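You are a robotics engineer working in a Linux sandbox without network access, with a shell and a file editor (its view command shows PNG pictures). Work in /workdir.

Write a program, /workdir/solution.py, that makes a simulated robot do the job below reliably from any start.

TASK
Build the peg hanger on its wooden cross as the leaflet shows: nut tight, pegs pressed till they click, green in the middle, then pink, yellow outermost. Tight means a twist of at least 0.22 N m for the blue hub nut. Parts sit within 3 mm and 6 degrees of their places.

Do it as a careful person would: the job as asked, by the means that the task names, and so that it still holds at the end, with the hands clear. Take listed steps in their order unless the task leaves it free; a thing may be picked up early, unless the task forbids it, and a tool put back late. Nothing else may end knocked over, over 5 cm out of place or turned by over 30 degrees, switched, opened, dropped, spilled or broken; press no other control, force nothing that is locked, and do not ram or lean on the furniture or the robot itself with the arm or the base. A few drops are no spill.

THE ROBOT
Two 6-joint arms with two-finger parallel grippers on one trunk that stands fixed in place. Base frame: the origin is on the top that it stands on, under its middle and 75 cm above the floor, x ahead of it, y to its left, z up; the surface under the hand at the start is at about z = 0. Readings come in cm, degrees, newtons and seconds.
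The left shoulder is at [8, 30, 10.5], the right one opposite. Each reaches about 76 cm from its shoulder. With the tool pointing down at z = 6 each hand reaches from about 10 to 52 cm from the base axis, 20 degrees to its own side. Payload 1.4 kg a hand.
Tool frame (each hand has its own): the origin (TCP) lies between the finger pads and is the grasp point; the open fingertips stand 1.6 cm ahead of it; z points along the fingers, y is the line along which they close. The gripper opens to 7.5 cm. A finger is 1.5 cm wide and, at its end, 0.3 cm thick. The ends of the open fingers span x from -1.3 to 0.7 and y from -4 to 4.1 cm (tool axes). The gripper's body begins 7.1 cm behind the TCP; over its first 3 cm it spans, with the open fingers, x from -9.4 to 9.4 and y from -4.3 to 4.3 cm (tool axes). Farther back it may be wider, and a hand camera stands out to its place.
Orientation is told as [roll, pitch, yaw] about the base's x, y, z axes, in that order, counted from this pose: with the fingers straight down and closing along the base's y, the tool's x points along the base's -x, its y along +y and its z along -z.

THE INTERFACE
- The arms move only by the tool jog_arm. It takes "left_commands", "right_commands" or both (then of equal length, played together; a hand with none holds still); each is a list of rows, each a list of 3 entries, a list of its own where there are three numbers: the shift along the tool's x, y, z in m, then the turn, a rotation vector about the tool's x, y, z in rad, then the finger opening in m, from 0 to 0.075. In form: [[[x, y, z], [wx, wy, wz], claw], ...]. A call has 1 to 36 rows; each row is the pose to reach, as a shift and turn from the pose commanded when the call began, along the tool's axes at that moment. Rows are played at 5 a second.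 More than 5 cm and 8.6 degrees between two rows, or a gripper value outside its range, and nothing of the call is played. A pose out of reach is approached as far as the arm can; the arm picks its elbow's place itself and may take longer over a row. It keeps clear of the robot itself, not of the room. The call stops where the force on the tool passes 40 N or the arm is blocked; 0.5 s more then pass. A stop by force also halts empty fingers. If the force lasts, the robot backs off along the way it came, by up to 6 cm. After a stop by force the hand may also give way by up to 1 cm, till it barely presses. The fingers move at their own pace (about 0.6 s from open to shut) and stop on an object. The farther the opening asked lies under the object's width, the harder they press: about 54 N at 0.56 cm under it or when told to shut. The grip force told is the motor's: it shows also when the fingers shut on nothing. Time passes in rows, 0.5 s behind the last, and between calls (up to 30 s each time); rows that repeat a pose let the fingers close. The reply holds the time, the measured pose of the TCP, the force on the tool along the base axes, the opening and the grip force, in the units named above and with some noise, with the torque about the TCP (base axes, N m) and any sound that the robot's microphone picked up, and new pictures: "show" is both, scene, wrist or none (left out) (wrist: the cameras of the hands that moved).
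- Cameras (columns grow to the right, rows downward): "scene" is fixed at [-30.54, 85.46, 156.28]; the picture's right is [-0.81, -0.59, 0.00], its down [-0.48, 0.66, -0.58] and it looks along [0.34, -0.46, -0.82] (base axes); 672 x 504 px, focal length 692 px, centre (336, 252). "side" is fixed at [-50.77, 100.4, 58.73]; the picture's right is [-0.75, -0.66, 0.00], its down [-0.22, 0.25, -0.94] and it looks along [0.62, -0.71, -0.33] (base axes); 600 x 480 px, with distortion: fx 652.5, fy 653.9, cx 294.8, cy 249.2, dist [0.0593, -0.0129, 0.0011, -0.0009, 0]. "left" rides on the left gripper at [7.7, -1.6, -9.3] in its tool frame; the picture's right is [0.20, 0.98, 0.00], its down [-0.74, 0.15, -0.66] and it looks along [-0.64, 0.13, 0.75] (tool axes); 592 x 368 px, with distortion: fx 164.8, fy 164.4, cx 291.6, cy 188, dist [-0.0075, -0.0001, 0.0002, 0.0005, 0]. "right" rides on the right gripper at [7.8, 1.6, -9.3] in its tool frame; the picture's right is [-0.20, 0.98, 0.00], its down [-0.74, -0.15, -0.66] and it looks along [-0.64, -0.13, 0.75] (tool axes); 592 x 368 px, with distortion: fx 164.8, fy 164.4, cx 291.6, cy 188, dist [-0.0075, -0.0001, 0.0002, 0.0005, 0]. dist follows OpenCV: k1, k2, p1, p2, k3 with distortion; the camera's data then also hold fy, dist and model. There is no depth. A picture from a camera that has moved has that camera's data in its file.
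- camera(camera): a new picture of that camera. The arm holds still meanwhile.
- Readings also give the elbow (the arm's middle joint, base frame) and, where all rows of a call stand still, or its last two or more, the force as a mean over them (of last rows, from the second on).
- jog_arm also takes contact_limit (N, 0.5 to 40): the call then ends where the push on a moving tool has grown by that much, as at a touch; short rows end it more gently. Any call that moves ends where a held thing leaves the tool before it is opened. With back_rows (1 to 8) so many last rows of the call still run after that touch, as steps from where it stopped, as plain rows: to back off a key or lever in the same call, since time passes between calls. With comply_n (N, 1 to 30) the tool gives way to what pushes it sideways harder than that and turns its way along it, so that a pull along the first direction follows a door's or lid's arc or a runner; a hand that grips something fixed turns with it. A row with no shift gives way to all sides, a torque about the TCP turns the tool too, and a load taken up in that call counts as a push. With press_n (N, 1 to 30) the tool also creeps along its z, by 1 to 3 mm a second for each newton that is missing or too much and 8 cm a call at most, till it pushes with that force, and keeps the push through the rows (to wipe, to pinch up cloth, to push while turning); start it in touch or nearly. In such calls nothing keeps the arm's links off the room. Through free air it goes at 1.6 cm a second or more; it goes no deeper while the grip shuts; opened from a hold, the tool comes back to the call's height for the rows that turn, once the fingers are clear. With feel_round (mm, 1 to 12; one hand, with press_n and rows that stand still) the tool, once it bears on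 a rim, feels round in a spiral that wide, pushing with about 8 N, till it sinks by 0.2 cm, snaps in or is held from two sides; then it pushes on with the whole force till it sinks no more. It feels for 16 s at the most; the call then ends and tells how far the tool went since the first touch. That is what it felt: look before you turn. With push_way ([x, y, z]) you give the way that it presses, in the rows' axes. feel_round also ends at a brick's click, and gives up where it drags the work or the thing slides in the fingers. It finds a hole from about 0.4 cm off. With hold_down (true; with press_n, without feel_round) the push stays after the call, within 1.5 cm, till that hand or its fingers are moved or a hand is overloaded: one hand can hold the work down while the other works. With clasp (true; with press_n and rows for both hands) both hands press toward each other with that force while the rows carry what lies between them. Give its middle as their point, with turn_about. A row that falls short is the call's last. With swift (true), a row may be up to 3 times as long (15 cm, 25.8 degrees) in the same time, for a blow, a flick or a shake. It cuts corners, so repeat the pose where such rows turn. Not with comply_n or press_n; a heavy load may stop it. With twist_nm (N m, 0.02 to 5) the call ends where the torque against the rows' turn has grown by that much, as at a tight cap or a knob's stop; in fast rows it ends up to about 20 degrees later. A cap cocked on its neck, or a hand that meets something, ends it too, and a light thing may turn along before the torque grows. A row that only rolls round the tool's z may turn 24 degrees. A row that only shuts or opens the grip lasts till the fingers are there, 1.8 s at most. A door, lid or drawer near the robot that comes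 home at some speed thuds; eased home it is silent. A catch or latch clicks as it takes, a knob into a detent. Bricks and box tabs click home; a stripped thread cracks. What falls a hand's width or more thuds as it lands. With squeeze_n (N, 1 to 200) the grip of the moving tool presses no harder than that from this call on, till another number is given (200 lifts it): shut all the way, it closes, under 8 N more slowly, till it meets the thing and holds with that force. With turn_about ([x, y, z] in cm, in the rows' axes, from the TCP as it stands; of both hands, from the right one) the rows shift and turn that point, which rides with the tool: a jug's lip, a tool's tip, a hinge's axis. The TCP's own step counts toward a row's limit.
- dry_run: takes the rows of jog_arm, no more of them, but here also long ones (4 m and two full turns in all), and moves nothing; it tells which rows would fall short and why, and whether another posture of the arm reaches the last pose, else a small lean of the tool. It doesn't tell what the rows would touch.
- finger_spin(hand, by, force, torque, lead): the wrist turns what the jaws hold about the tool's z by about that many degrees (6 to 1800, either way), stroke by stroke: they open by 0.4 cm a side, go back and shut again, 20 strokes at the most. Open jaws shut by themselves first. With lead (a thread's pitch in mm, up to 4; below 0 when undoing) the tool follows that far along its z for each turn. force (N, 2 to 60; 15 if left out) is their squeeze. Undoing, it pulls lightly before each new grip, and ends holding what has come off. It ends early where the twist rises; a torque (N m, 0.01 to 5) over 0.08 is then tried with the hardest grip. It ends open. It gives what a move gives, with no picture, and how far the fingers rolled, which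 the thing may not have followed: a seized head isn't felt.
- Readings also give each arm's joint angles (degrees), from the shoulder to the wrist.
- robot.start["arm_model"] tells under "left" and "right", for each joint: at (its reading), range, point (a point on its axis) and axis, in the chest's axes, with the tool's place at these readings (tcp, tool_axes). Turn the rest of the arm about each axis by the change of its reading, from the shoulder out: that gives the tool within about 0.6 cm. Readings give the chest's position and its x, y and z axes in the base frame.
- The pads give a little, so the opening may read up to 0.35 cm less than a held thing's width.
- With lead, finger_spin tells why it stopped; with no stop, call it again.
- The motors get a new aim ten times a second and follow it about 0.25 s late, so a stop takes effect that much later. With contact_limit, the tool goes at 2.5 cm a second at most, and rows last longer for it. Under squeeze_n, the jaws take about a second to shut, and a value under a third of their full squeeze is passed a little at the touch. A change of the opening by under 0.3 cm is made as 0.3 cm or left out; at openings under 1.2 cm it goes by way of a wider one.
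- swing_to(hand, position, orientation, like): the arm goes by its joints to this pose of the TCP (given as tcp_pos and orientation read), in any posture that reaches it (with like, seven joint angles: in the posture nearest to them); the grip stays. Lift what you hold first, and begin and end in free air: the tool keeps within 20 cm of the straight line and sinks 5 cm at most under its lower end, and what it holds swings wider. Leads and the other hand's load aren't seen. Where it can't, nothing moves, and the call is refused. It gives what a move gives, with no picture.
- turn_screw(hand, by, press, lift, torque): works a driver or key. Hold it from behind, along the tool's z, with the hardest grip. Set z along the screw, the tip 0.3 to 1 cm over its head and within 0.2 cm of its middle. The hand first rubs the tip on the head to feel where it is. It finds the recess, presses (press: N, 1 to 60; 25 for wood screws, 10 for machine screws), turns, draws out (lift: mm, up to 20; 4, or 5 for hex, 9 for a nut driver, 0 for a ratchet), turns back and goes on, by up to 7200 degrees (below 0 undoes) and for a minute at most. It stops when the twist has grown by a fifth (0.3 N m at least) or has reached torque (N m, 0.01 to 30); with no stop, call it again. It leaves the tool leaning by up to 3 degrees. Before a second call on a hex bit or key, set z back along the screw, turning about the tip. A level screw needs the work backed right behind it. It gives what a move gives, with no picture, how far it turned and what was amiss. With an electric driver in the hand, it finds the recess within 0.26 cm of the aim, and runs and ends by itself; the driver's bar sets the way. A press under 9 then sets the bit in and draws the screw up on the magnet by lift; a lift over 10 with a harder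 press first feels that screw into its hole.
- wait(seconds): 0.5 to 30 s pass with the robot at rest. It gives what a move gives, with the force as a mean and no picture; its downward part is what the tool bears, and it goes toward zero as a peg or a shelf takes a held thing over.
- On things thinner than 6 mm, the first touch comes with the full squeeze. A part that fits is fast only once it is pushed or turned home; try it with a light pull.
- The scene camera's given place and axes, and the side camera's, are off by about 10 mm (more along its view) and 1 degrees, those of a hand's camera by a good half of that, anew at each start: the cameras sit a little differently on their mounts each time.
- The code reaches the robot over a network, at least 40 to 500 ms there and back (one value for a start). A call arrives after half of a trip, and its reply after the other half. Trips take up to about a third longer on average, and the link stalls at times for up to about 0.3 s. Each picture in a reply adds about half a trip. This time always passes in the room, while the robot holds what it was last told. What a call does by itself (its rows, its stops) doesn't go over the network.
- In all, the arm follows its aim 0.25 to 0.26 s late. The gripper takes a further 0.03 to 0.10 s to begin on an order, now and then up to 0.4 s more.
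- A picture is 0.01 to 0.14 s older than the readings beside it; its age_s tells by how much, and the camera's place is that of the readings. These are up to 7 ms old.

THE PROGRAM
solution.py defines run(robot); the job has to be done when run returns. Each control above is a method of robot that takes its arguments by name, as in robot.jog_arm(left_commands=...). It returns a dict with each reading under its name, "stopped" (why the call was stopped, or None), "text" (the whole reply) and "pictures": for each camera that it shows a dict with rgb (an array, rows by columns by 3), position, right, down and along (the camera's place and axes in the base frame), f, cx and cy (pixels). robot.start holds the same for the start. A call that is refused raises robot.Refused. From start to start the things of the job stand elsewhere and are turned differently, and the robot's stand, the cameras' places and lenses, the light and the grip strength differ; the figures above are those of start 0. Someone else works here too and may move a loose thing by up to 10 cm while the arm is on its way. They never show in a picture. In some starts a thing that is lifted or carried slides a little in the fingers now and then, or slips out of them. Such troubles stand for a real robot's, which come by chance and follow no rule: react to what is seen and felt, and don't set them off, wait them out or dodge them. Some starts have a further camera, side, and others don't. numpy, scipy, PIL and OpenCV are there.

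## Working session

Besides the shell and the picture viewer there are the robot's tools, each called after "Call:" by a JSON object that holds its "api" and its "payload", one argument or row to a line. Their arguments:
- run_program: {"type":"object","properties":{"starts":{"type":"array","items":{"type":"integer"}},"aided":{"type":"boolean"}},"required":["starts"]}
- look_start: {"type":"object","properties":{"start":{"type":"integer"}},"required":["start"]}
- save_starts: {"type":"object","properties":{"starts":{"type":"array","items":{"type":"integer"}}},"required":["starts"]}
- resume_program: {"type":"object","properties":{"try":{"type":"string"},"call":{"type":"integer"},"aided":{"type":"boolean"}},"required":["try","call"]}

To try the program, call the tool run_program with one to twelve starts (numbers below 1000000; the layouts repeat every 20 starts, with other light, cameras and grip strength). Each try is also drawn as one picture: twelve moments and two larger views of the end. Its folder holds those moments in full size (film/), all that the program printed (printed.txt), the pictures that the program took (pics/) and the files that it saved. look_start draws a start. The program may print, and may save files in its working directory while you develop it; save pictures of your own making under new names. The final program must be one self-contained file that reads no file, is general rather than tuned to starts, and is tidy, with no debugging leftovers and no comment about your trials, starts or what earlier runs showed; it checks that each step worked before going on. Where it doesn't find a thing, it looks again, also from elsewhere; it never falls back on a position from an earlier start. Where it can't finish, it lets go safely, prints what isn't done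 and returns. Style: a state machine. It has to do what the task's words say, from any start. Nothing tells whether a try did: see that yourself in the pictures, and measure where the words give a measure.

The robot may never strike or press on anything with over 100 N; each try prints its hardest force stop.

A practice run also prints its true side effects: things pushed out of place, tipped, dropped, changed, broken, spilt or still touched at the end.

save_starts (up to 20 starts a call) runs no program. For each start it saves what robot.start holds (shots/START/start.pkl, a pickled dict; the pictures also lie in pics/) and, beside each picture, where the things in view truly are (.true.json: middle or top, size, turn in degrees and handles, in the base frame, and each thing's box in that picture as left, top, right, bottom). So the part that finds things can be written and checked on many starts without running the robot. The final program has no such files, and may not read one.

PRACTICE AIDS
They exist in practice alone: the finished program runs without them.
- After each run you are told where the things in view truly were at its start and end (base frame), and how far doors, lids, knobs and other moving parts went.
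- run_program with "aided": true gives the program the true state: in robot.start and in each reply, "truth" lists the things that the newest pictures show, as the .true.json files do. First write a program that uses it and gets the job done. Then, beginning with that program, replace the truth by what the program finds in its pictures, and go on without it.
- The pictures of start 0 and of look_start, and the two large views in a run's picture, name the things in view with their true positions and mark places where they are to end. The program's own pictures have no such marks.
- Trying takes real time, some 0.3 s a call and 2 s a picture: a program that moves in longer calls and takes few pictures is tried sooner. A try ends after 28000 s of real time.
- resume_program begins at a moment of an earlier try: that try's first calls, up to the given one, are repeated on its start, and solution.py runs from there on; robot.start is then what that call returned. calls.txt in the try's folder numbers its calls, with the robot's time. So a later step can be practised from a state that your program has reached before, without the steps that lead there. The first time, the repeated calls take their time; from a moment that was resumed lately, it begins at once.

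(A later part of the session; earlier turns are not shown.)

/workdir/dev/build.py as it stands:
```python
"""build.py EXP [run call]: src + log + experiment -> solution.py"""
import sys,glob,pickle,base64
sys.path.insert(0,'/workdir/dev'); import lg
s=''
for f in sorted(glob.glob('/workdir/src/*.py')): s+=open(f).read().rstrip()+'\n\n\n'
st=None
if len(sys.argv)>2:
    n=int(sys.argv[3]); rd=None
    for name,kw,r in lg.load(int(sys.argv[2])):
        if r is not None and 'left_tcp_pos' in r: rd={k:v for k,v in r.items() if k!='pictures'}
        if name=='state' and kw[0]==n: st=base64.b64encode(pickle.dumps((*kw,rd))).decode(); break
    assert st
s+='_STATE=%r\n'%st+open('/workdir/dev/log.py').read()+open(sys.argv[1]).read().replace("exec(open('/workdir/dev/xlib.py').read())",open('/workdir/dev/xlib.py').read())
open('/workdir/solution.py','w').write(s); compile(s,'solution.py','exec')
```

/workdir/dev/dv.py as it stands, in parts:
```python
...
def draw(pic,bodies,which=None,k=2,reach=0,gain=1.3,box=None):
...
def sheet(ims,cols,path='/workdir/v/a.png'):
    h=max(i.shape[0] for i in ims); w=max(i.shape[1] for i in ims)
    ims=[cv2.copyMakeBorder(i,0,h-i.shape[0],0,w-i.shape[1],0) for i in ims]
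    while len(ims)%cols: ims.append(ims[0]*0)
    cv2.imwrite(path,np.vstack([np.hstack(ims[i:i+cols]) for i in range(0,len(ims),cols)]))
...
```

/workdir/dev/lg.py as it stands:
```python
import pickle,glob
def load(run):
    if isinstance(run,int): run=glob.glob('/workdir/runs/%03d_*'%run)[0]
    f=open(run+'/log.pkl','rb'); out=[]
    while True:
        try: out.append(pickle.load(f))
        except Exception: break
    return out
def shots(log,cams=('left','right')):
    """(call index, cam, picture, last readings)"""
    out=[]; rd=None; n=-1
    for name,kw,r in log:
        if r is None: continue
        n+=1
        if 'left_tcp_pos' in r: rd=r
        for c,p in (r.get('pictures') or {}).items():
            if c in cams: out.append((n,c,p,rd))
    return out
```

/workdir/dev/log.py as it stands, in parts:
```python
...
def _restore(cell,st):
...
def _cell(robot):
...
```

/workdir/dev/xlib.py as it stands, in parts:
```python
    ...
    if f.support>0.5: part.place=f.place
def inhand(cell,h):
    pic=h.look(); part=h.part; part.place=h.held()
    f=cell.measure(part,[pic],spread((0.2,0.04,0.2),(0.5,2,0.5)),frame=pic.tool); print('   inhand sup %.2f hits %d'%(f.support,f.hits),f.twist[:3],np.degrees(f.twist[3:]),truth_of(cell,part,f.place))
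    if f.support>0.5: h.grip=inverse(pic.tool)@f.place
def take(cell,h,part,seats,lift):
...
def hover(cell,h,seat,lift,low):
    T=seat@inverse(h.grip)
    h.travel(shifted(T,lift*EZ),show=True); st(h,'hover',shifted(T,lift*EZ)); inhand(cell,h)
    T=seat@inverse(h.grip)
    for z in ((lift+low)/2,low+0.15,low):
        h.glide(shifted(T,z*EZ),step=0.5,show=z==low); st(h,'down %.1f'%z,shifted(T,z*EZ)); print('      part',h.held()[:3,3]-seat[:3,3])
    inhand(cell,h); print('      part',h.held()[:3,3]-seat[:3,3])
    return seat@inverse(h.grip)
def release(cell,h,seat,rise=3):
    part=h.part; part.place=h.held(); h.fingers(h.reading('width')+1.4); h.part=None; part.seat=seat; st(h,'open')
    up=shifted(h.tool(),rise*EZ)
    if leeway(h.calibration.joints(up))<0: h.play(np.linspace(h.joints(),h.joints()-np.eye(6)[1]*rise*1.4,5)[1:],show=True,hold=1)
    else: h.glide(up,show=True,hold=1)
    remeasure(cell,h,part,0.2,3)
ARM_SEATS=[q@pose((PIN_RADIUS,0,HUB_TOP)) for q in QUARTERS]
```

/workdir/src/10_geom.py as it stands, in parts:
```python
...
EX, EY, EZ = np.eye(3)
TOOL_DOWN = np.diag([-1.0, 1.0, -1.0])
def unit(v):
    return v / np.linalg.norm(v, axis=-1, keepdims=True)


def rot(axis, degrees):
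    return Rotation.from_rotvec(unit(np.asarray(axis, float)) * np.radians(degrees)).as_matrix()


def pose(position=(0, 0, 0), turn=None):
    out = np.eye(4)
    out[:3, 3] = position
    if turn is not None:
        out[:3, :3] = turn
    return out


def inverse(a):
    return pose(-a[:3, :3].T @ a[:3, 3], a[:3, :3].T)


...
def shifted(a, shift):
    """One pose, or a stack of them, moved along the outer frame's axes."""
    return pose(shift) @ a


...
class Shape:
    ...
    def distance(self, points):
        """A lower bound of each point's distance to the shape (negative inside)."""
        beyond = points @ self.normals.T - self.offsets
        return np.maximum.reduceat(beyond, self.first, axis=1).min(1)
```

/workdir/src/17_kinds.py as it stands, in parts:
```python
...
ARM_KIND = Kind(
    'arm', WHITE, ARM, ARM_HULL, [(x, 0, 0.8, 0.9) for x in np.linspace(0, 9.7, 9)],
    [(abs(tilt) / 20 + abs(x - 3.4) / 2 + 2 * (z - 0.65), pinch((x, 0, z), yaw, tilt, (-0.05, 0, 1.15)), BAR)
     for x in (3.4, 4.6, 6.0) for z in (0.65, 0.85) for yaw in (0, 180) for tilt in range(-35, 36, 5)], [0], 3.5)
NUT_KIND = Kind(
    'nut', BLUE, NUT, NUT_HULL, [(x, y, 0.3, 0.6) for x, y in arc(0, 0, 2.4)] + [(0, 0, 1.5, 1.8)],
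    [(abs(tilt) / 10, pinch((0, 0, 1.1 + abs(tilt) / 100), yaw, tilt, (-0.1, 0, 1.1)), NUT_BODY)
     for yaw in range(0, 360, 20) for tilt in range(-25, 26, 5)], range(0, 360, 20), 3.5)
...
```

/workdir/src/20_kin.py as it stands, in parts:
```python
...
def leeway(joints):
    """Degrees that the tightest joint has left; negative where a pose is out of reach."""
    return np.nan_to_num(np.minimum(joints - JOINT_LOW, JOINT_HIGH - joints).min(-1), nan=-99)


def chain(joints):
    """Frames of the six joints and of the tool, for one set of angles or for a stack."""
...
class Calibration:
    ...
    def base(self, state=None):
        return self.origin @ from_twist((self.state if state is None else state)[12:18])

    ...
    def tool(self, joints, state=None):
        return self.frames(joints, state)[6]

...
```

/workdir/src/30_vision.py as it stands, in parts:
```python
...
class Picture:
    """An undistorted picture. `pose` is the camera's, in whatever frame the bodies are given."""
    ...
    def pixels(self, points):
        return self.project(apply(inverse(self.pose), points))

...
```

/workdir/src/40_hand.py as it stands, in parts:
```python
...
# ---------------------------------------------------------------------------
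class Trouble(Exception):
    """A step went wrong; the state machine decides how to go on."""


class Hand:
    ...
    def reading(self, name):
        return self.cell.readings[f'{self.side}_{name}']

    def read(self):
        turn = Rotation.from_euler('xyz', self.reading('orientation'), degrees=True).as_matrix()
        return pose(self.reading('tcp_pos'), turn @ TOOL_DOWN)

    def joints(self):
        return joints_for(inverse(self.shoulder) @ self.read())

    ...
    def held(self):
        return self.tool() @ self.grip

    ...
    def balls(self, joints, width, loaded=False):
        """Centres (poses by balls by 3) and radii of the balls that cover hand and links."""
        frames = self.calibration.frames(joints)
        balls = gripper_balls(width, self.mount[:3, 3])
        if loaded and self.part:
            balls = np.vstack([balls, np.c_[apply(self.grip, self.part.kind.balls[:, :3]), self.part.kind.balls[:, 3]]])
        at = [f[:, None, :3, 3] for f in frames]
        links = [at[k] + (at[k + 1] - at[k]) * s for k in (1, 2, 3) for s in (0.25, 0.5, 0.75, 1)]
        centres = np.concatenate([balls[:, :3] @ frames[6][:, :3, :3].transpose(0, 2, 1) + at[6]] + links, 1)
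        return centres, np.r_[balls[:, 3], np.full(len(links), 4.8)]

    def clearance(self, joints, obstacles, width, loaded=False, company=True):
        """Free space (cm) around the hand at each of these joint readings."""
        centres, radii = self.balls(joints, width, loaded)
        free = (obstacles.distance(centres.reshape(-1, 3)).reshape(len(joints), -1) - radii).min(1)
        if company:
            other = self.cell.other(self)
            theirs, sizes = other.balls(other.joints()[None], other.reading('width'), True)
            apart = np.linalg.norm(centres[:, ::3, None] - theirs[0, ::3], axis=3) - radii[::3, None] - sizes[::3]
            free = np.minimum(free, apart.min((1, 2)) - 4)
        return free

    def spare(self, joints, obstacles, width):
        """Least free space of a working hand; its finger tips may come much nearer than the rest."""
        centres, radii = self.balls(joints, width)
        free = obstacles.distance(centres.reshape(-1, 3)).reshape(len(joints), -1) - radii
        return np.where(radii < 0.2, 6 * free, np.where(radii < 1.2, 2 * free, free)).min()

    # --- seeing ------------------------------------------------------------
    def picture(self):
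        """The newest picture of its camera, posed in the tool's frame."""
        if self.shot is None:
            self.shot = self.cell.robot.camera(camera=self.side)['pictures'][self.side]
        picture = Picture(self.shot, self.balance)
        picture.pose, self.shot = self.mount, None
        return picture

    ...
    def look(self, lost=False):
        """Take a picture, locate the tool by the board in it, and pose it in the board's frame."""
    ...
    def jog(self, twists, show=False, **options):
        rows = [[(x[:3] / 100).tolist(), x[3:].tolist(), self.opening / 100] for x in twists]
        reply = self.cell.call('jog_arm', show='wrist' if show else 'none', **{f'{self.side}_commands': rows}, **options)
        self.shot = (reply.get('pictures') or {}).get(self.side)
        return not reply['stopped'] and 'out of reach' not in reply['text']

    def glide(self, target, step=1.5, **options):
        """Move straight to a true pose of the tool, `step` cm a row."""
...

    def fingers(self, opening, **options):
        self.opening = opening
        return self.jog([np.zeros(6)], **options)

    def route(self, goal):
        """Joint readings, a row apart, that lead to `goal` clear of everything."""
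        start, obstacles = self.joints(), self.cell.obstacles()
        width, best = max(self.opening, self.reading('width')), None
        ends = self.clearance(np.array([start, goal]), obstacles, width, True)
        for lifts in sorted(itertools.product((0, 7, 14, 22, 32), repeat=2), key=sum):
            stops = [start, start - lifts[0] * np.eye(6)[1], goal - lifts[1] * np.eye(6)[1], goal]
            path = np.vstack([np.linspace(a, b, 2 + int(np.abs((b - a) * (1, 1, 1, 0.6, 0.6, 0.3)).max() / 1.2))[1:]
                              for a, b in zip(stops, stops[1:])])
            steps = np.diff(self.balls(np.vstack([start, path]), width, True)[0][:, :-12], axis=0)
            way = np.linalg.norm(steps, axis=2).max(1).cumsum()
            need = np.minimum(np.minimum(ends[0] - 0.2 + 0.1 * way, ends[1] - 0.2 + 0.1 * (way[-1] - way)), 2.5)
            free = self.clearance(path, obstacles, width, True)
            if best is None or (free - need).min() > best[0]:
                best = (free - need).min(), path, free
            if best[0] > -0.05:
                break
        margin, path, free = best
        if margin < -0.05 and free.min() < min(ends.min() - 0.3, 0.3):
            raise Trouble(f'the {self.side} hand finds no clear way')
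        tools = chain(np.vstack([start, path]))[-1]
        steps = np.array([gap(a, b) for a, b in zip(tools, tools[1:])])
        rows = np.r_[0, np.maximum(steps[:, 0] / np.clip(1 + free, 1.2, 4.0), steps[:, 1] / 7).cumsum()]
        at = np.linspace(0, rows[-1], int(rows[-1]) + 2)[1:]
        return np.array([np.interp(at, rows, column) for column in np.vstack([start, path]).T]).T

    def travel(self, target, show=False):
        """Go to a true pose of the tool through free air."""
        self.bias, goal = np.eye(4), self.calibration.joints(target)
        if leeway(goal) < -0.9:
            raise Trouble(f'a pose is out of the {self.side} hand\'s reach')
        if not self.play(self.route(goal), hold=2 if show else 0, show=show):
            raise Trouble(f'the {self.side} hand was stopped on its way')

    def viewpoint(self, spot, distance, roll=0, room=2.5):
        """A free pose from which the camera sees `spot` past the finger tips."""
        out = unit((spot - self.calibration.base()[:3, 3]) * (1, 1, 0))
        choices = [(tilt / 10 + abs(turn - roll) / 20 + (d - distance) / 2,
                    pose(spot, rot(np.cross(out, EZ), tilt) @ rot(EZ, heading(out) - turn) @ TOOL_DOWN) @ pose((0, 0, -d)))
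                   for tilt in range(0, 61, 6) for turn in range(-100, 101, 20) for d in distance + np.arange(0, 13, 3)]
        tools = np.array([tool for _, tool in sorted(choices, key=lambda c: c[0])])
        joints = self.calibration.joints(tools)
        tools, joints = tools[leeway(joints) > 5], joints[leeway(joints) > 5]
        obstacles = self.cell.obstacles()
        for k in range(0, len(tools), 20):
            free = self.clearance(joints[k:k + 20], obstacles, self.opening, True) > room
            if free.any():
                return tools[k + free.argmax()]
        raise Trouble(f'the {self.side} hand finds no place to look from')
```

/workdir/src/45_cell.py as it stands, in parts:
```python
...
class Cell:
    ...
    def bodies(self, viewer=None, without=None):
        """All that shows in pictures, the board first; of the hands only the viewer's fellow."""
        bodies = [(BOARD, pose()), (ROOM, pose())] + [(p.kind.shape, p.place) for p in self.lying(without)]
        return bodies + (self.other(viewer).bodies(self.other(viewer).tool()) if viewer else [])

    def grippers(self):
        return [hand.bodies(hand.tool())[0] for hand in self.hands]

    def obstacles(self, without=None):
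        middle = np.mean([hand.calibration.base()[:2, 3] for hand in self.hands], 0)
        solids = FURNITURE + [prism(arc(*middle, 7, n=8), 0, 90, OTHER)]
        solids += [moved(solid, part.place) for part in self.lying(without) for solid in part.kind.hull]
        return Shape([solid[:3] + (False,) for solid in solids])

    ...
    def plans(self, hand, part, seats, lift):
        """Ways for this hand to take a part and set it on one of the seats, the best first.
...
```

View /workdir/runs/004_start0/film.png

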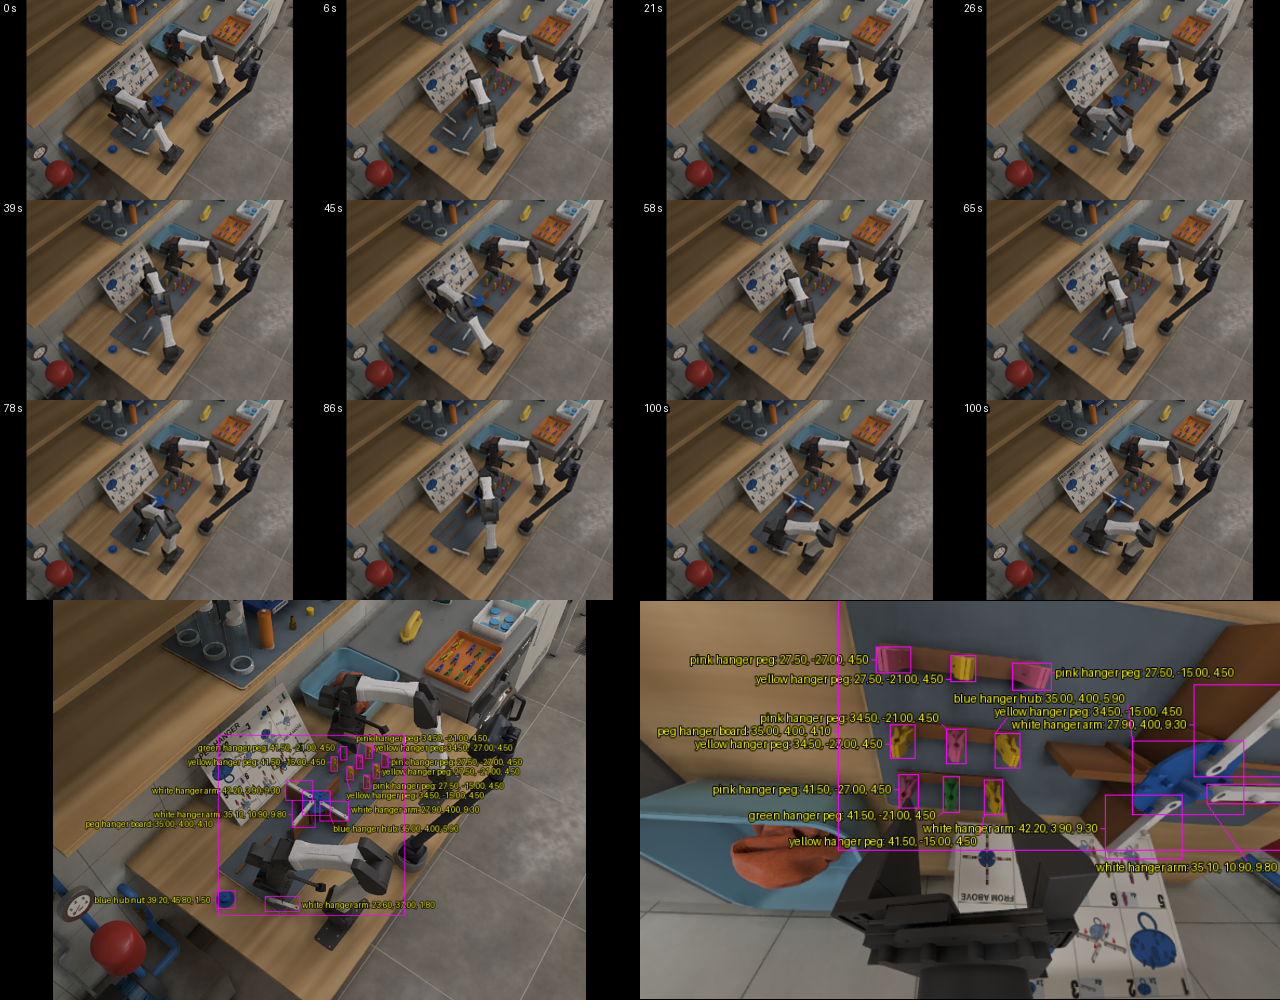

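```bash
cd /workdir && export OMP_NUM_THREADS=1 && cat >> dev/dv.py <<'E'
_STATE=None
exec(open('/workdir/dev/log.py').read())
def looks(run):
    """{call: (cell, hand, picture)} of a logged run"""
    out={}; raw={}; rd=None; log=lg.load(run)
    for name,kw,r in log:
        if r is not None:
            if 'left_tcp_pos' in r: rd=r
            raw.update(r.get('pictures') or {}); truth=r.get('truth')
        elif name=='look':
            n,side,P,bal,st=kw; cell=Cell.__new__(Cell); cell.readings=rd; _restore(cell,st); cell.truth=truth
            h=cell.hands[side=='right']; p=Picture(raw[side],bal); p.pose=P; p.tool=h.tool(); p.hands=cell.grippers(); p.raw=raw[side]
            out[n if n not in out else n+0.5]=(cell,h,p)
    return out
def allbodies(cell): return cell.bodies()+[b for h in cell.hands for b in h.bodies(h.tool())]
E
python - <<'E'
exec(open('/workdir/dev/dv.py').read())
K=looks(4); ims=[]
for n in (15,29,30,32,43,46):
    cell,h,p=K[n]; ims.append(draw(p,allbodies(cell),k=3,box=(150,0,440,230)))
sheet(ims,2)
E
```

```text
(no output)
```

View /workdir/v/a.png

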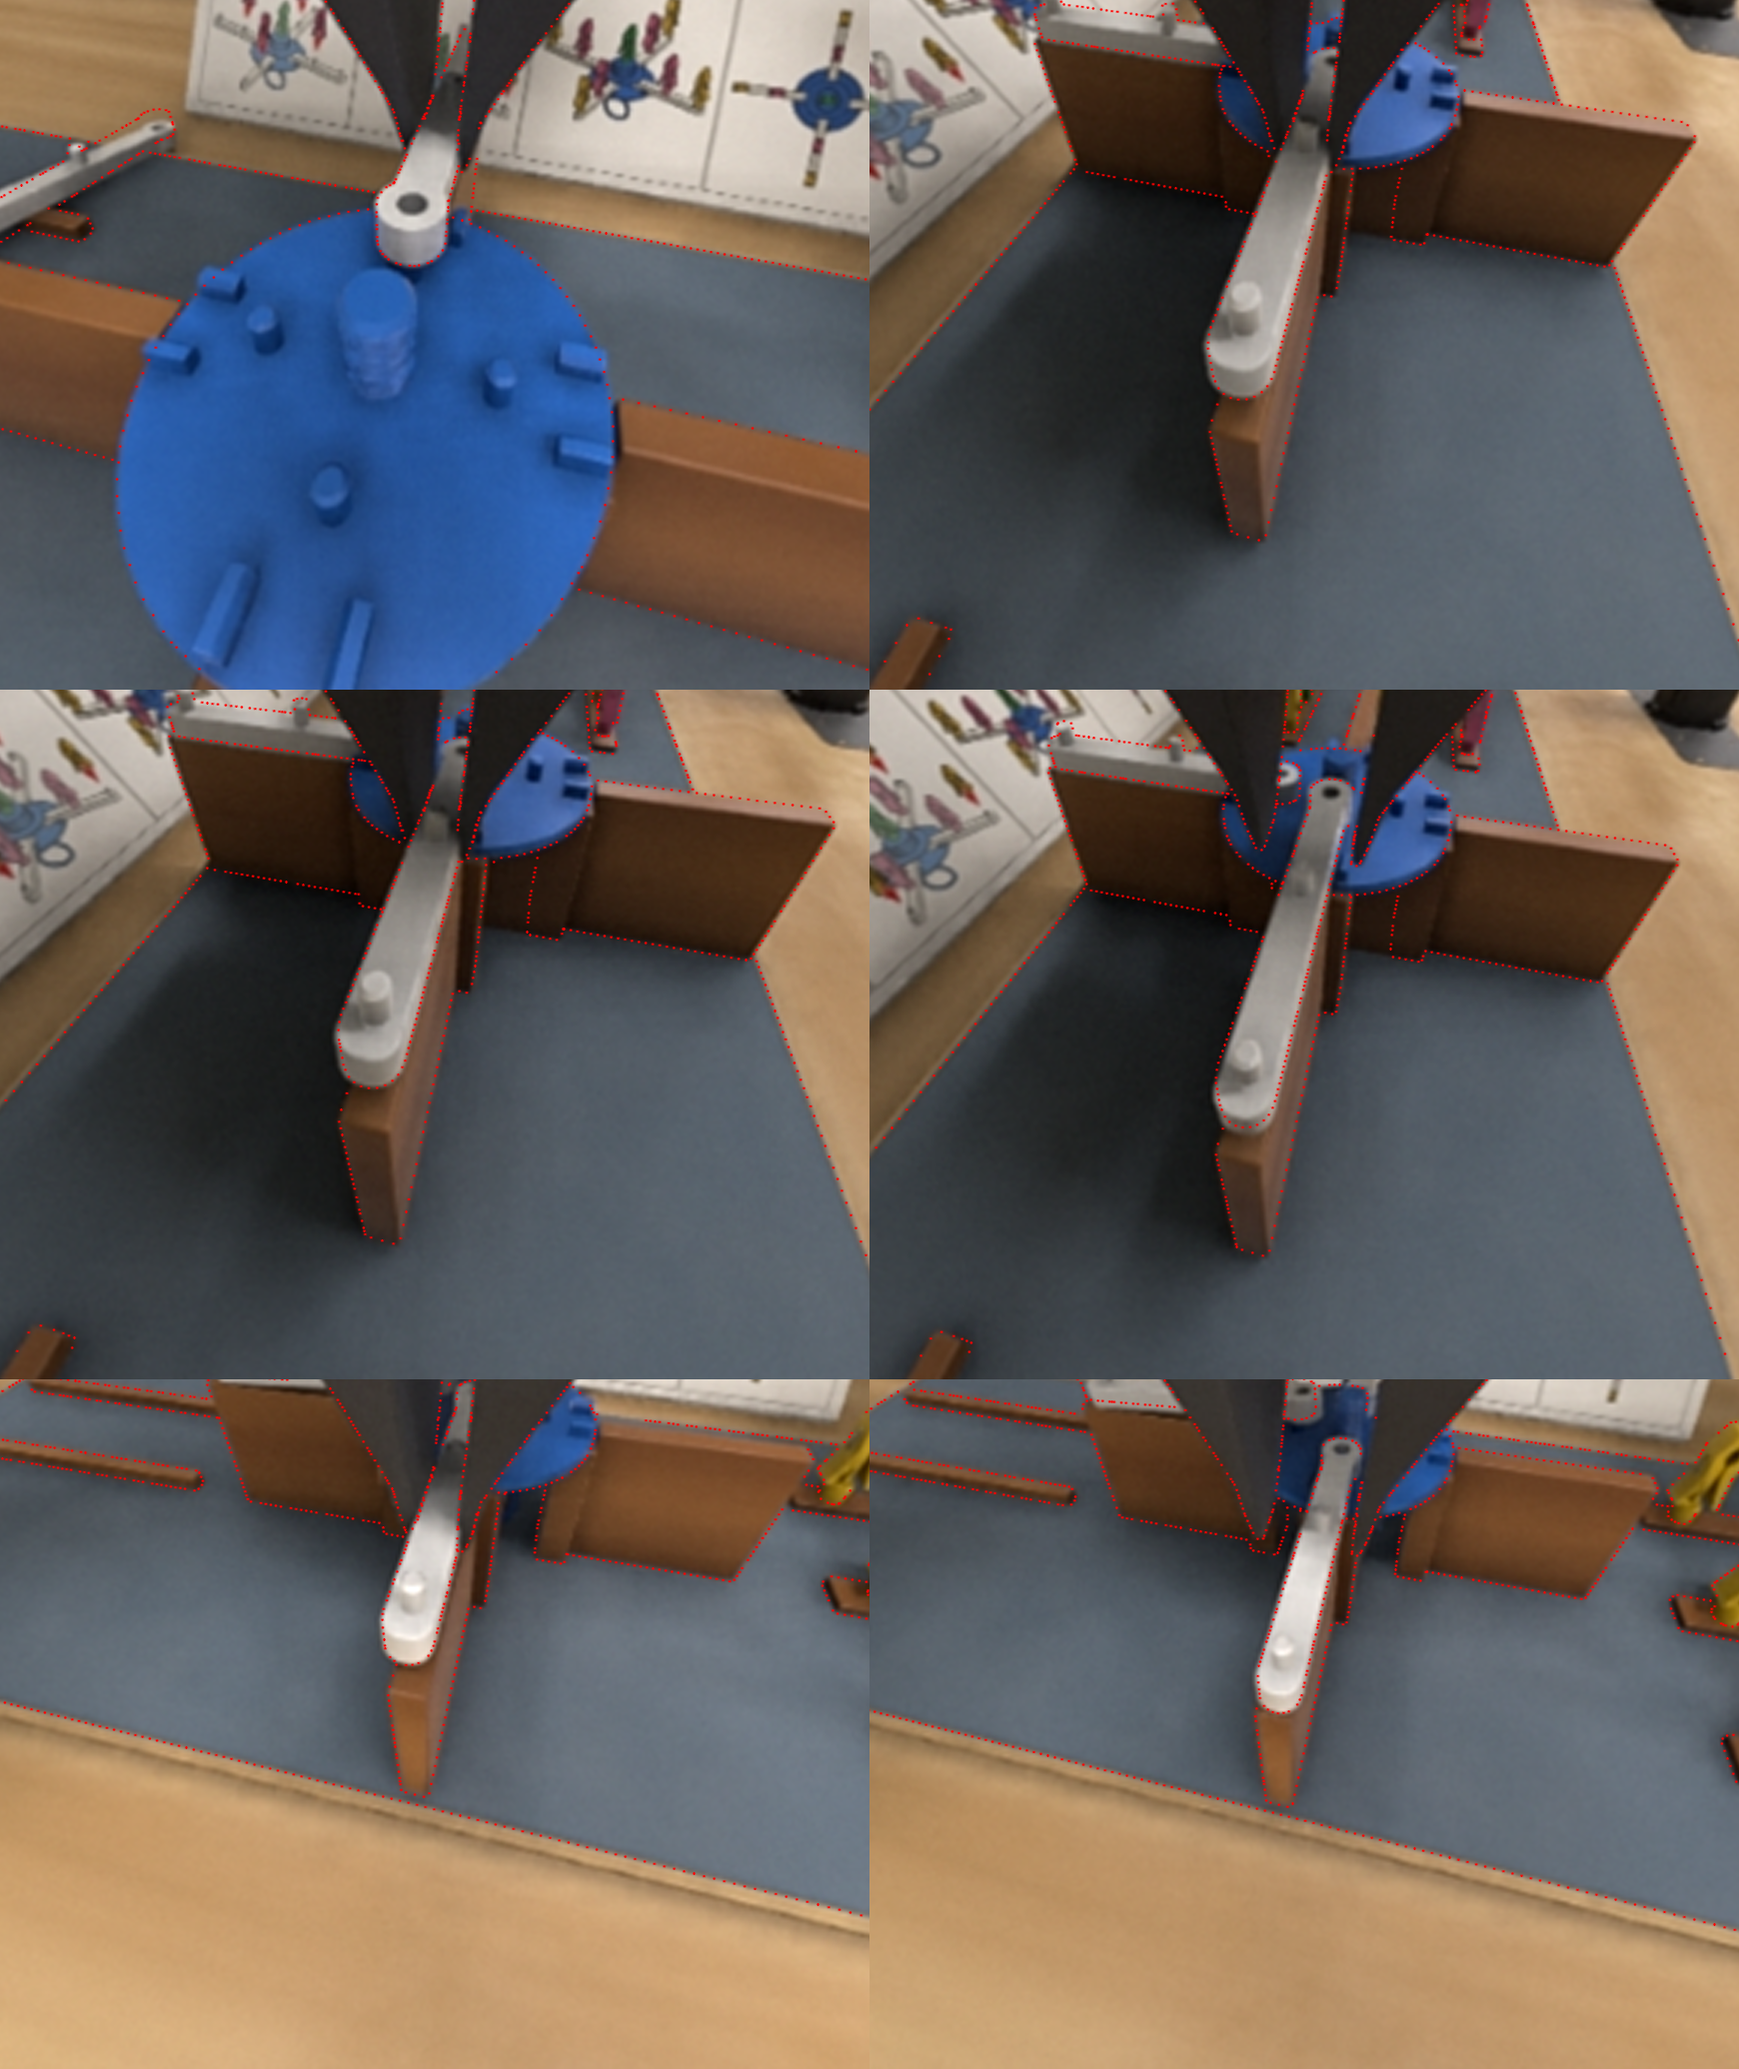

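```bash
cd /workdir && export OMP_NUM_THREADS=1 && python - <<'E'
s=open('src/40_hand.py').read()
a=s.index("    def clearance("); b=s.index("    # --- seeing")
s=s[:a]+'''    def free(self, joints, obstacles, width, loaded=False):
        """Free space (cm) around each ball at each of these joint readings, and the balls."""
        centres, radii = self.balls(joints, width, loaded)
        free = obstacles.distance(centres.reshape(-1, 3)).reshape(len(joints), -1)
        foot = self.calibration.base()[:3, 3] - np.outer((0, 4, 8), EZ)
        own = np.concatenate([centres[:, -LINK_BALLS:-LINK_BALLS + 4], np.tile(foot, (len(joints), 1, 1))], 1)
        near = np.linalg.norm(centres[:, :-LINK_BALLS, None] - own[:, None], axis=3).min(2) - 5.2
        free[:, :-LINK_BALLS] = np.minimum(free[:, :-LINK_BALLS], near)
        return free - radii, centres, radii

    def clearance(self, joints, obstacles, width):
        """Least free space at each of these joint readings, with its load and the other arm."""
        free, centres, radii = self.free(joints, obstacles, width, True)
        other = self.cell.other(self)
        theirs, sizes = other.balls(other.joints()[None], other.reading('width'), True)
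        mine, big = (radii > 1) | (np.arange(len(radii)) % 6 == 0), (sizes > 1) | (np.arange(len(sizes)) % 6 == 0)
        apart = np.linalg.norm(centres[:, mine, None] - theirs[0, big], axis=3) - radii[mine, None] - sizes[big]
        return np.minimum(free.min(1), apart.min((1, 2)) - 2.5)

    def spare(self, joints, obstacles, width):
        """Least free space of a working hand; its finger tips may come much nearer than the rest."""
        free, _, radii = self.free(joints, obstacles, width)
        return np.where(radii < 0.2, 6 * free, np.where(radii < 1.2, 2 * free, free)).min()

'''+s[b:]
s=s.replace("obstacles, width, True)\n        for lifts","obstacles, width)\n        for lifts").replace("free = self.clearance(path, obstacles, width, True)","free = self.clearance(path, obstacles, width)").replace("obstacles, self.opening, True) > room","obstacles, self.opening) > room")
s=s.replace("[0][:, :-12]","[0][:, :-LINK_BALLS]").replace("for s in (0.25, 0.5, 0.75, 1)]","for s in (0.1, 0.4, 0.7, 1)]").replace("np.full(len(links), 4.8)","np.full(LINK_BALLS, 4.8)")
s=s.replace("class Trouble(","LINK_BALLS = 12\n\n\nclass Trouble(")
s=s.replace('''    def fingers(self''','''    def press(self, way, force, **options):
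        """Push along a direction of the board's frame till the tool sinks no more."""
        turn = (self.shoulder @ inverse(self.calibration.base()) @ self.tool())[:3, :3]
        ahead = self.calibration.joints(shifted(self.tool(), way) @ inverse(self.bias))
        along = unit((inverse(self.read()) @ self.shoulder @ chain(ahead)[-1])[:3, 3])
        return self.jog([np.zeros(6)] * options.pop('rows', 3), press_n=force, push_way=along.tolist(), **options)

    def fingers(self''').replace("        turn = (self.shoulder @ inverse(self.calibration.base()) @ self.tool())[:3, :3]\n","")
open('src/40_hand.py','w').write(s)
s=open('dev/xlib.py').read()
s+='''
def watch(cell,h,spot):
    sg=1 if h.side=='right' else -1; C=[]
    for az in range(70,150,10):
      for d in (24,27,30,34):
        for el in (12,20,28):
          for off in (45,-45):
            for tilt in (0,15,30):
                cam=spot+d*rot(EZ,-sg*az)@rot(EY,-el)@EX
                Rm=rot(EZ,180-sg*az+off)@rot(EY,-tilt)@TOOL_DOWN
                C.append((d/4+abs(az-115)/20+el/10+tilt/20,pose(cam-Rm@h.mount[:3,3],Rm)))
    T=np.array([c[1] for c in sorted(C,key=lambda c:c[0])]); q=h.calibration.joints(T); ok=leeway(q)>5; T,q=T[ok],q[ok]
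    good=(h.clearance(q,cell.obstacles(),0)>2.5)&(np.linalg.norm((h.balls(q,0)[0]-spot)[...,:2],axis=2).min(1)>19)
    h.opening=0; h.travel(T[good.argmax()],show=True); print('watch',T[good.argmax()][:3,3],good.sum()); h.look()
'''
s=s.replace("def inhand(cell,h):\n    pic=h.look();","def inhand(cell,h,two=False):\n    pic=h.look();\n    if two: cell.other(h).look()\n    pass;")
s=s.replace("st(h,'hover',shifted(T,lift*EZ)); inhand(cell,h)","st(h,'hover',shifted(T,lift*EZ)); inhand(cell,h,True)")
open('dev/xlib.py','w').write(s)
E
cat > dev/e2.py <<'E'
exec(open('/workdir/dev/xlib.py').read())
def run(robot):
    cell=_cell(robot); L,R=cell.hands
    seat=ARM_SEATS[1]
    L.press(-EZ,8,feel_round=4,show=True); st(L,'feel'); inhand(cell,L); print('      part',L.held()[:3,3]-seat[:3,3])
    release(cell,L,seat)
    watch(cell,R,np.array([0,0,10.]))
    free=ARM_SEATS[2:]
    for k in range(2):
        arms=[p for p in cell.parts if p.kind is ARM_KIND and p.seat is None]
        opts=[(pl[0][0],i) for i,p in enumerate(arms) for pl in [cell.plans(L,p,free[:1],2.5)] if pl]
        part=arms[min(opts)[1]]
        seat=take(cell,L,part,free[:1],2.5); free=free[1:]
        T=hover(cell,L,seat,2.5,1.25)
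        L.press(-EZ,6,feel_round=3,show=True); st(L,'feel'); inhand(cell,L,True); print('      part',L.held()[:3,3]-seat[:3,3])
        release(cell,L,seat)
    nut=[p for p in cell.parts if p.kind is NUT_KIND][0]
    seat=take(cell,L,nut,[pose((0,0,9.5))],2.8)
    T=hover(cell,L,seat,2.8,1.5)
    L.glide(shifted(T,-0.2*EZ),step=0.2,contact_limit=6,show=True); st(L,'put',T); inhand(cell,L,True); print('      part',L.held()[:3,3]-seat[:3,3])
    L.press(-EZ,6,feel_round=3,show=True); st(L,'feel'); inhand(cell,L,True); print('      part',L.held()[:3,3]-seat[:3,3])
    release(cell,L,seat)
E
python dev/build.py dev/e2.py 4 30
```

```text
(no output)
```

Call:
{"api": "resume_program", "payload": {
  "try": "004_start0",
  "call": 30,
  "aided": true
}}

```text
start 0: the program ran to its end; ended at 224 s after 54 calls; force stops 0; side effects: none; picture: runs/005_start0/film.png
truly, at the start (base frame, cm): white hanger arm middle [23.5, 37.0, 1.8], turned 17.0 degrees; white hanger arm middle [44.4, 22.4, 2.4], turned 170.0 degrees; white hanger arm middle [38.2, 31.0, 2.7], turned 0.0 degrees; white hanger arm middle [28.2, 24.8, 1.8], turned 97.0 degrees; blue hub nut middle [39.2, 45.8, 1.5], turned -36.0 degrees; green hanger peg middle [41.5, -21.0, 4.5], turned -90.0 degrees; pink hanger peg middle [27.5, -15.0, 4.5], turned -90.0 degrees; pink hanger peg middle [27.5, -27.0, 4.5], turned -90.0 degrees; pink hanger peg middle [34.5, -21.0, 4.5], turned -90.0 degrees; pink hanger peg middle [41.5, -27.0, 4.5], turned -90.0 degrees; yellow hanger peg middle [27.5, -21.0, 4.5], turned -90.0 degrees; yellow hanger peg middle [34.5, -15.0, 4.5], turned -90.0 degrees; yellow hanger peg middle [34.5, -27.0, 4.5], turned -90.0 degrees; yellow hanger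 peg middle [41.5, -15.0, 4.5], turned -90.0 degrees; blue hanger hub middle [35.0, 4.0, 5.9], turned -90.0 degrees; pale blue wash basin middle [58.0, -48.7, 5.0], turned -90.0 degrees
truly, at the end (base frame, cm): white hanger arm middle [35.1, -3.2, 9.3], turned -90.0 degrees; white hanger arm middle [35.1, 11.1, 9.3], turned 90.0 degrees; white hanger arm middle [42.2, 3.9, 9.3], turned 0.0 degrees; white hanger arm middle [27.8, 3.9, 9.3], turned 180.0 degrees; blue hub nut middle [35.0, 3.9, 12.0], turned -55.0 degrees; green hanger peg middle [41.5, -21.0, 4.5], turned -90.0 degrees; pink hanger peg middle [27.5, -15.0, 4.5], turned -90.0 degrees; pink hanger peg middle [27.5, -27.0, 4.5], turned -90.0 degrees; pink hanger peg middle [34.5, -21.0, 4.5], turned -90.0 degrees; pink hanger peg middle [41.5, -27.0, 4.5], turned -90.0 degrees; yellow hanger peg middle [27.5, -21.0, 4.5], turned -90.0 degrees; yellow hanger peg middle [34.5, -15.0, 4.5], turned -90.0 degrees; yellow hanger peg middle [34.5, -27.0, 4.5], turned -90.0 degrees; yellow hanger peg middle [41.5, -15.0, 4.5], turned -90.0 degrees; blue hanger hub middle [35.0, 3.9, 5.9], turned -90.0 degrees; peg hanger board middle [35.0, 4.0, 4.1], turned -90.0 degrees
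 [-0.   0.  -0.1] 
   look 75 right sup 0.94 hits 392 sur 0.4 [ 0.   -0.02  0.  ] [0. 0. 0.] 
   inhand sup 0.86 hits 57 [-0.05  0.01  0.11] [-0.06  2.22 -0.01] truth [ 0.1  0.3 14.3] yaw -55.0 tilt 2 | est [ 0.18  0.29 14.13] yaw -19.9 tilt 1.9
   down 2.1 76 t 196.9 err [ 0.1  -0.04 -0.22] ang 0.7 F [2.9, -2.0, 1.7] M [0.02, 0.03, -0.01] w 3.21 54.6 None []
      part [ 0.08 -0.01  1.92]
   down 1.6 77 t 197.9 err [-0.05  0.01 -0.01] ang 0.2 F [3.1, -2.7, 1.8] M [0.03, 0.04, -0.01] w 3.21 54.2 None []
      part [-0.05  0.01  1.64]
   down 1.5 78 t 198.8 err [-0.07  0.01  0.01] ang 0.1 F [2.1, -0.4, 0.1] M [0.01, 0.03, -0.03] w 3.21 53.7 None []
      part [-0.07  0.01  1.51]
   look 78 left sup 0.84 hits 481 sur 1.3 [-0.   -0.07 -0.06] [ 0.1  0.  -0. ] 
   inhand sup 0.84 hits 46 [ 0.01 -0.   -0.05] [-0.02  1.26 -0.01] truth [-0.1  0.1 12.6] yaw -55.0 tilt 1 | est [-0.03  0.07 12.5 ] yaw -19.9 tilt 1.4
      part [-0.05  0.09  1.5 ]
   put 79 t 201.4 err [0.02 0.01 0.97] ang 0.3 F [-0.6, -0.9, 0.1] M [0.04, 0.02, 0.01] w 3.21 54.0 stopped in row 7 (left hand): the force on the tool changed by as much as was asked; the commanded pose now lies on the row's line, as far along as the tool got ["stopped in row 7 (left hand): the force on the tool changed by as much as was asked; the commanded pose now lies on the row's line, as far along as the tool got"]
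   look 79 left sup 0.81 hits 453 sur 0.7 [-0.02 -0.   -0.04] [ 0.1  0.  -0. ] 
   look 80 right sup 0.92 hits 373 sur 0.4 [ 0.01 -0.01 -0.01] [0. 0. 0.] 
   inhand sup 0.80 hits 43 [-0.01 -0.02 -0.  ] [ 0.19  0.21 -0.04] truth [-0.1  0.  12.1] yaw -55.0 tilt 1 | est [-0.03 -0.03 11.99] yaw -20.0 tilt 0.1
      part [-0.03 -0.02  0.99]
   feel 81 t 220.0  F [-1.2, 1.0, 6.8] M [0.12, 0.08, -0.06] w 3.21 53.8 None ['the left tool went since the first touch: [0.07, -0.09, -0.13]']
   look 81 left sup 0.80 hits 421 sur 2.3 [0.05 0.11 0.08] [-0.1  0.2 -0.2] 
   look 82 right sup 0.94 hits 383 sur 0.3 [ 0.01 -0.01 -0.  ] [0. 0. 0.] 
   inhand sup 0.72 hits 44 [-0.04  0.01 -0.04] [ 0.18  1.07 -0.06] truth [ 0.  -0.1 12. ] yaw -55.0 tilt 0 | est [ 0.08 -0.14 11.92] yaw -19.8 tilt 1.9
      part [ 0.12 -0.17  0.92]
   open 83 t 222.3  F [0.3, 0.6, 4.9] M [0.01, 0.06, -0.01] w 4.62 0.0 None []
   look 84 left sup 0.85 hits 481 sur 0.9 [-0.03  0.05 -0.03] [ 0.  -0.  -0.1] 
   part sup 0.88 hits 42 [-0.11  0.05 -0.01] [ 0.  -3.1 -0. ] truth [ 0.  -0.1 12. ] yaw -55.0 tilt 0 | est [-0.08 -0.02 11.9 ] yaw -19.8 tilt 4.9
```

```bash
cd /workdir && grep -v "^   look\|over \|near \|lift1" runs/005_start0/printed.txt | cut -c1-175 | head -62
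```

```text
   feel 31 t 77.9  F [-0.2, 2.0, 10.0] M [-0.1, 0.13, -0.02] w 2.51 0.1 None []
   inhand sup 0.02 hits 1 [-0.03 -0.   -0.01] [-0.    0.04 -0.01] truth [0.1 7.  9.3] yaw 90.0 tilt 0 | est [-0.03  7.16  7.46] yaw 89.9 tilt 1.6
      part [-0.02  0.02 -1.78]
   open 32 t 79.5  F [-0.8, 0.5, 3.3] M [-0.06, 0.05, -0.02] w 3.89 0.4 None []
   part sup 0.50 hits 30 [-0.01 -0.53  0.18] [ 2.  -0.4 -0.8] truth [0.1 7.  9.3] yaw 90.0 tilt 0 | est [0.6  7.17 7.66] yaw 89.1 tilt 1.1
watch [-13.47 -22.53   7.31] 58
TAKE arm left cost 1.1 grasp [ 3.55 -0.    1.79] [-0.09  0.   -1.  ] seat [-2.4  0.   8.3]
   part sup 1.00 hits 138 [-0.03  0.   -0.07] [ 2.6  2.4 -0.6] truth [-6.8 20.8  1.8] yaw 97.0 tilt 0 | est [-6.71 20.82  1.53] yaw 96.4 tilt 3.6
   at 38 t 94.6 err [0.06 0.04 0.09] ang 0.5 F [0.6, 0.3, 2.2] M [0.02, -0.05, -0.02] w 3.4 0.0 None []
   part sup 0.78 hits 94 [-0.    0.02  0.05] [ 0.4 -0.2  0.1] truth [-6.8 20.8  1.8] yaw 97.0 tilt 0 | est [-6.73 20.81  1.59] yaw 96.6 tilt 3.8
   shut 39 t 96.2 err [0.27 0.03 0.03] ang 0.8 F [0.2, -0.3, 1.1] M [0.01, 0.01, -0.01] w 1.11 54.3 None []
   grip offset [-0.   -0.28 -0.02] [1.1 0.3 0.3]
   lift2 41 t 98.9  F [0.1, 0.9, -0.6] M [0.0, 0.01, -0.01] w 1.11 53.7 None []
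   inhand sup 0.87 hits 94 [ 0.07 -0.01 -0.2 ] [0.24 1.38 0.13] truth [-6.7 20.9  5.2] yaw 97.0 tilt 1 | est [-6.69 20.97  5.23] yaw 96.3 tilt 2.9
   inhand sup 1.00 hits 108 [-0.    0.02  0.03] [-0.13 -0.44  0.2 ] truth [-6.9  0.  12. ] yaw -180.0 tilt 1 | est [-7.02  0.06 11.99] yaw 179.7 tilt 1.0
   down 1.9 44 t 106.1 err [0.06 0.08 0.3 ] ang 0.4 F [0.2, 0.4, 1.3] M [0.02, 0.01, -0.03] w 1.11 54.2 None []
      part [0.07 0.09 2.19]
   down 1.4 45 t 107.5 err [0.06 0.04 0.03] ang 0.3 F [0.8, -0.8, 0.2] M [0.04, -0.01, 0.04] w 1.11 54.0 None []
      part [0.06 0.06 1.43]
   down 1.2 46 t 108.4 err [-0.07 -0.01 -0.05] ang 0.3 F [0.7, 0.5, 0.6] M [0.01, 0.01, 0.04] w 1.11 53.8 None []
      part [-0.08 -0.01  1.19]
   inhand sup 1.00 hits 104 [-0.01  0.    0.03] [-0.02  0.13  0.08] truth [-7.2 -0.1 10.6] yaw -180.0 tilt 2 | est [-7.21 -0.   10.51] yaw 179.8 tilt 0.4
      part [-0.06 -0.01  1.17]
   feel 47 t 127.0  F [2.3, 0.0, 9.8] M [0.13, 0.05, -0.09] w 1.11 54.1 None ['the left tool went since the first touch: [-0.01, -0.03, -0.11]']
   inhand sup 0.99 hits 102 [ 0.   -0.   -0.05] [0.09 0.49 0.12] truth [-7.1 -0.1  9.3] yaw -180.0 tilt 1 | est [-7.18 -0.08  9.25] yaw 179.8 tilt 1.5
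      part [-0.01 -0.12  0.03]
   open 49 t 129.3  F [1.1, 1.0, 8.1] M [0.14, 0.04, -0.04] w 2.48 0.2 None []
   part sup 0.99 hits 140 [-0.01  0.   -0.01] [-0.1  0.5  0. ] truth [-7.1 -0.1  9.3] yaw -180.0 tilt 0 | est [-7.17 -0.09  9.2 ] yaw 179.8 tilt 1.7
TAKE arm left cost 3.8 grasp [5.65 0.   1.95] [ 0.26  0.   -0.97] seat [-0.  -2.4  8.3]
   part sup 1.00 hits 133 [ 0.16 -0.04 -0.04] [0.5 0.1 0. ] truth [-11.4  33.    1.8] yaw 17.0 tilt 0 | est [-11.33  33.     1.76] yaw 17.0 tilt 0.5
   at 54 t 139.7 err [-0.03  0.02 -0.03] ang 0.4 F [-0.5, 0.3, 1.3] M [0.02, -0.01, 0.0] w 3.4 0.0 None []
   part sup 0.97 hits 137 [ 0.01 -0.02  0.01] [1.3 0.3 0.1] truth [-11.4  33.    1.8] yaw 17.0 tilt 0 | est [-11.31  32.98   1.74] yaw 17.2 tilt 1.8
   shut 55 t 141.2 err [ 0.02  0.08 -0.05] ang 0.6 F [-0.8, -0.4, 2.5] M [0.05, -0.09, 0.0] w 1.11 53.8 None []
   grip offset [ 0.02 -0.12 -0.03] [-0.9  0.1  0.6]
   lift2 57 t 144.0  F [-0.1, -0.5, -1.1] M [0.01, -0.02, 0.0] w 1.11 53.8 None []
   inhand sup 0.94 hits 106 [ 0.02  0.   -0.03] [-0.11  0.    0.42] truth [-11.6  32.8   5.4] yaw 17.0 tilt 2 | est [-11.52  32.77   5.38] yaw 16.8 tilt 0.8
   inhand sup 0.90 hits 102 [ 0.02 -0.02  0.02] [-0.03  0.78  0.01] truth [ 0.2 -7.1 12.3] yaw -90.0 tilt 2 | est [ 0.12 -6.89 12.36] yaw -89.7 tilt 1.1
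   down 1.9 60 t 151.7 err [ 0.15  0.13 -0.4 ] ang 0.6 F [-3.2, 3.4, -0.9] M [-0.03, -0.03, 0.03] w 1.11 54.5 None []
      part [0.14 0.15 1.53]
   down 1.4 61 t 152.7 err [-0.08 -0.02 -0.19] ang 0.5 F [2.7, -1.9, 1.3] M [0.01, -0.03, 0.03] w 1.11 54.6 None []
      part [-0.08 -0.01  1.24]
   down 1.2 62 t 153.6 err [-0.06 -0.04 -0.01] ang 0.2 F [2.7, -0.6, 0.8] M [0.0, -0.03, -0.03] w 1.11 53.7 None []
      part [-0.05 -0.04  1.24]
   inhand sup 0.78 hits 89 [-0.01 -0.01 -0.02] [ 0.02 -0.03 -0.06] truth [ 0.  -7.4 10.4] yaw -90.0 tilt 1 | est [-0.09 -7.24 10.51] yaw -90.1 tilt 0.1
      part [-0.08 -0.09  1.21]
   feel 63 t 172.5  F [0.3, 1.0, 6.5] M [0.05, 0.04, -0.06] w 1.08 53.6 None ['the left tool went since the first touch: [0.05, -0.03, -0.15]']
   inhand sup 0.68 hits 76 [-0.06 -0.   -0.09] [0.07 1.04 0.3 ] truth [ 0.  -7.3  9.3] yaw -90.0 tilt 2 | est [-0.03 -7.18  9.4 ] yaw -89.7 tilt 2.1
      part [-0.02 -0.04  0.09]
   open 65 t 174.7  F [-2.7, 3.8, -1.2] M [-0.02, 0.0, -0.02] w 2.48 0.1 None []
   part sup 0.78 hits 108 [-0.02  0.03 -0.01] [-1.1  0.1 -0.4] truth [ 0.1 -7.3  9.3] yaw -90.0 tilt 0 | est [-0.02 -7.17  9.38] yaw -90.1 tilt 1.0
TAKE nut left cost 1.4 grasp [-0.27  0.1   2.27] [ 0.16 -0.06 -0.98] seat [0.  0.  9.5]
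   part sup 1.00 hits 67 [-0.03 -0.05  0.02] [-0.9 -4.5 -0.3] truth [ 4.2 41.8  1.5] yaw -36.0 tilt 0 | est [ 4.05 41.77  1.51] yaw -0.2 tilt 4.6
   at 70 t 185.8 err [0.14 0.04 0.39] ang 0.7 F [-3.0, -2.1, 0.0] M [0.03, -0.02, 0.01] w 5.59 0.1 None []
   part sup 0.98 hits 61 [-0.01 -0.04 -0.03] [ 0.1 -0.8  0.1] truth [ 4.2 41.8  1.5] yaw -36.0 tilt 0 | est [ 4.02 41.73  1.48] yaw -0.2 tilt 5.4
   shut 71 t 187.3 err [ 0.15 -0.01  0.29] ang 0.8 F [2.3, 1.2, 1.4] M [-0.08, 0.01, 0.02] w 3.21 54.5 None []
   grip offset [ 0.24 -0.11  0.27] [ 0.1 -0.2  0.3]
   lift2 73 t 190.0  F [-0.6, 0.1, -1.2] M [0.04, 0.0, 0.0] w 3.21 53.6 None []
   inhand sup 0.80 hits 74 [-0.32  0.01 -0.02] [ 0.02  2.87 -0.  ] truth [ 4.  41.8  4.7] yaw -36.0 tilt 1 | est [ 4.02 41.73  4.73] yaw -0.3 tilt 1.9
   inhand sup 0.86 hits 57 [-0.05  0.01  0.11] [-0.06  2.22 -0.01] truth [ 0.1  0.3 14.3] yaw -55.0 tilt 2 | est [ 0.18  0.29 14.13] yaw -19.9 tilt 1.9
   down 2.1 76 t 196.9 err [ 0.1  -0.04 -0.22] ang 0.7 F [2.9, -2.0, 1.7] M [0.02, 0.03, -0.01] w 3.21 54.6 None []
      part [ 0.08 -0.01  1.92]
   down 1.6 77 t 197.9 err [-0.05  0.01 -0.01] ang 0.2 F [3.1, -2.7, 1.8] M [0.03, 0.04, -0.01] w 3.21 54.2 None []
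```

```bash
cd /workdir && export OMP_NUM_THREADS=1 && python - <<'E'
exec(open('/workdir/dev/dv.py').read())
K=looks(5); ims=[]; print(list(K))
for n in (74,75,79,80):
    cell,h,p=K[n]; c=p.pixels(np.array([0,0,10.])).astype(int); x=int(np.clip(c[0]-110,0,372)); y=int(np.clip(c[1]-80,0,208))
    ims.append(draw(p,allbodies(cell),k=3,box=(x,y,x+220,y+160)))
sheet(ims,2)
E
```

```text
[31, 33, 34, 35, 38, 41, 42, 43, 46, 47, 48, 50, 51, 54, 57, 58, 59, 62, 63, 64, 66, 67, 70, 73, 74, 75, 78, 79, 80, 81, 82, 84]
```

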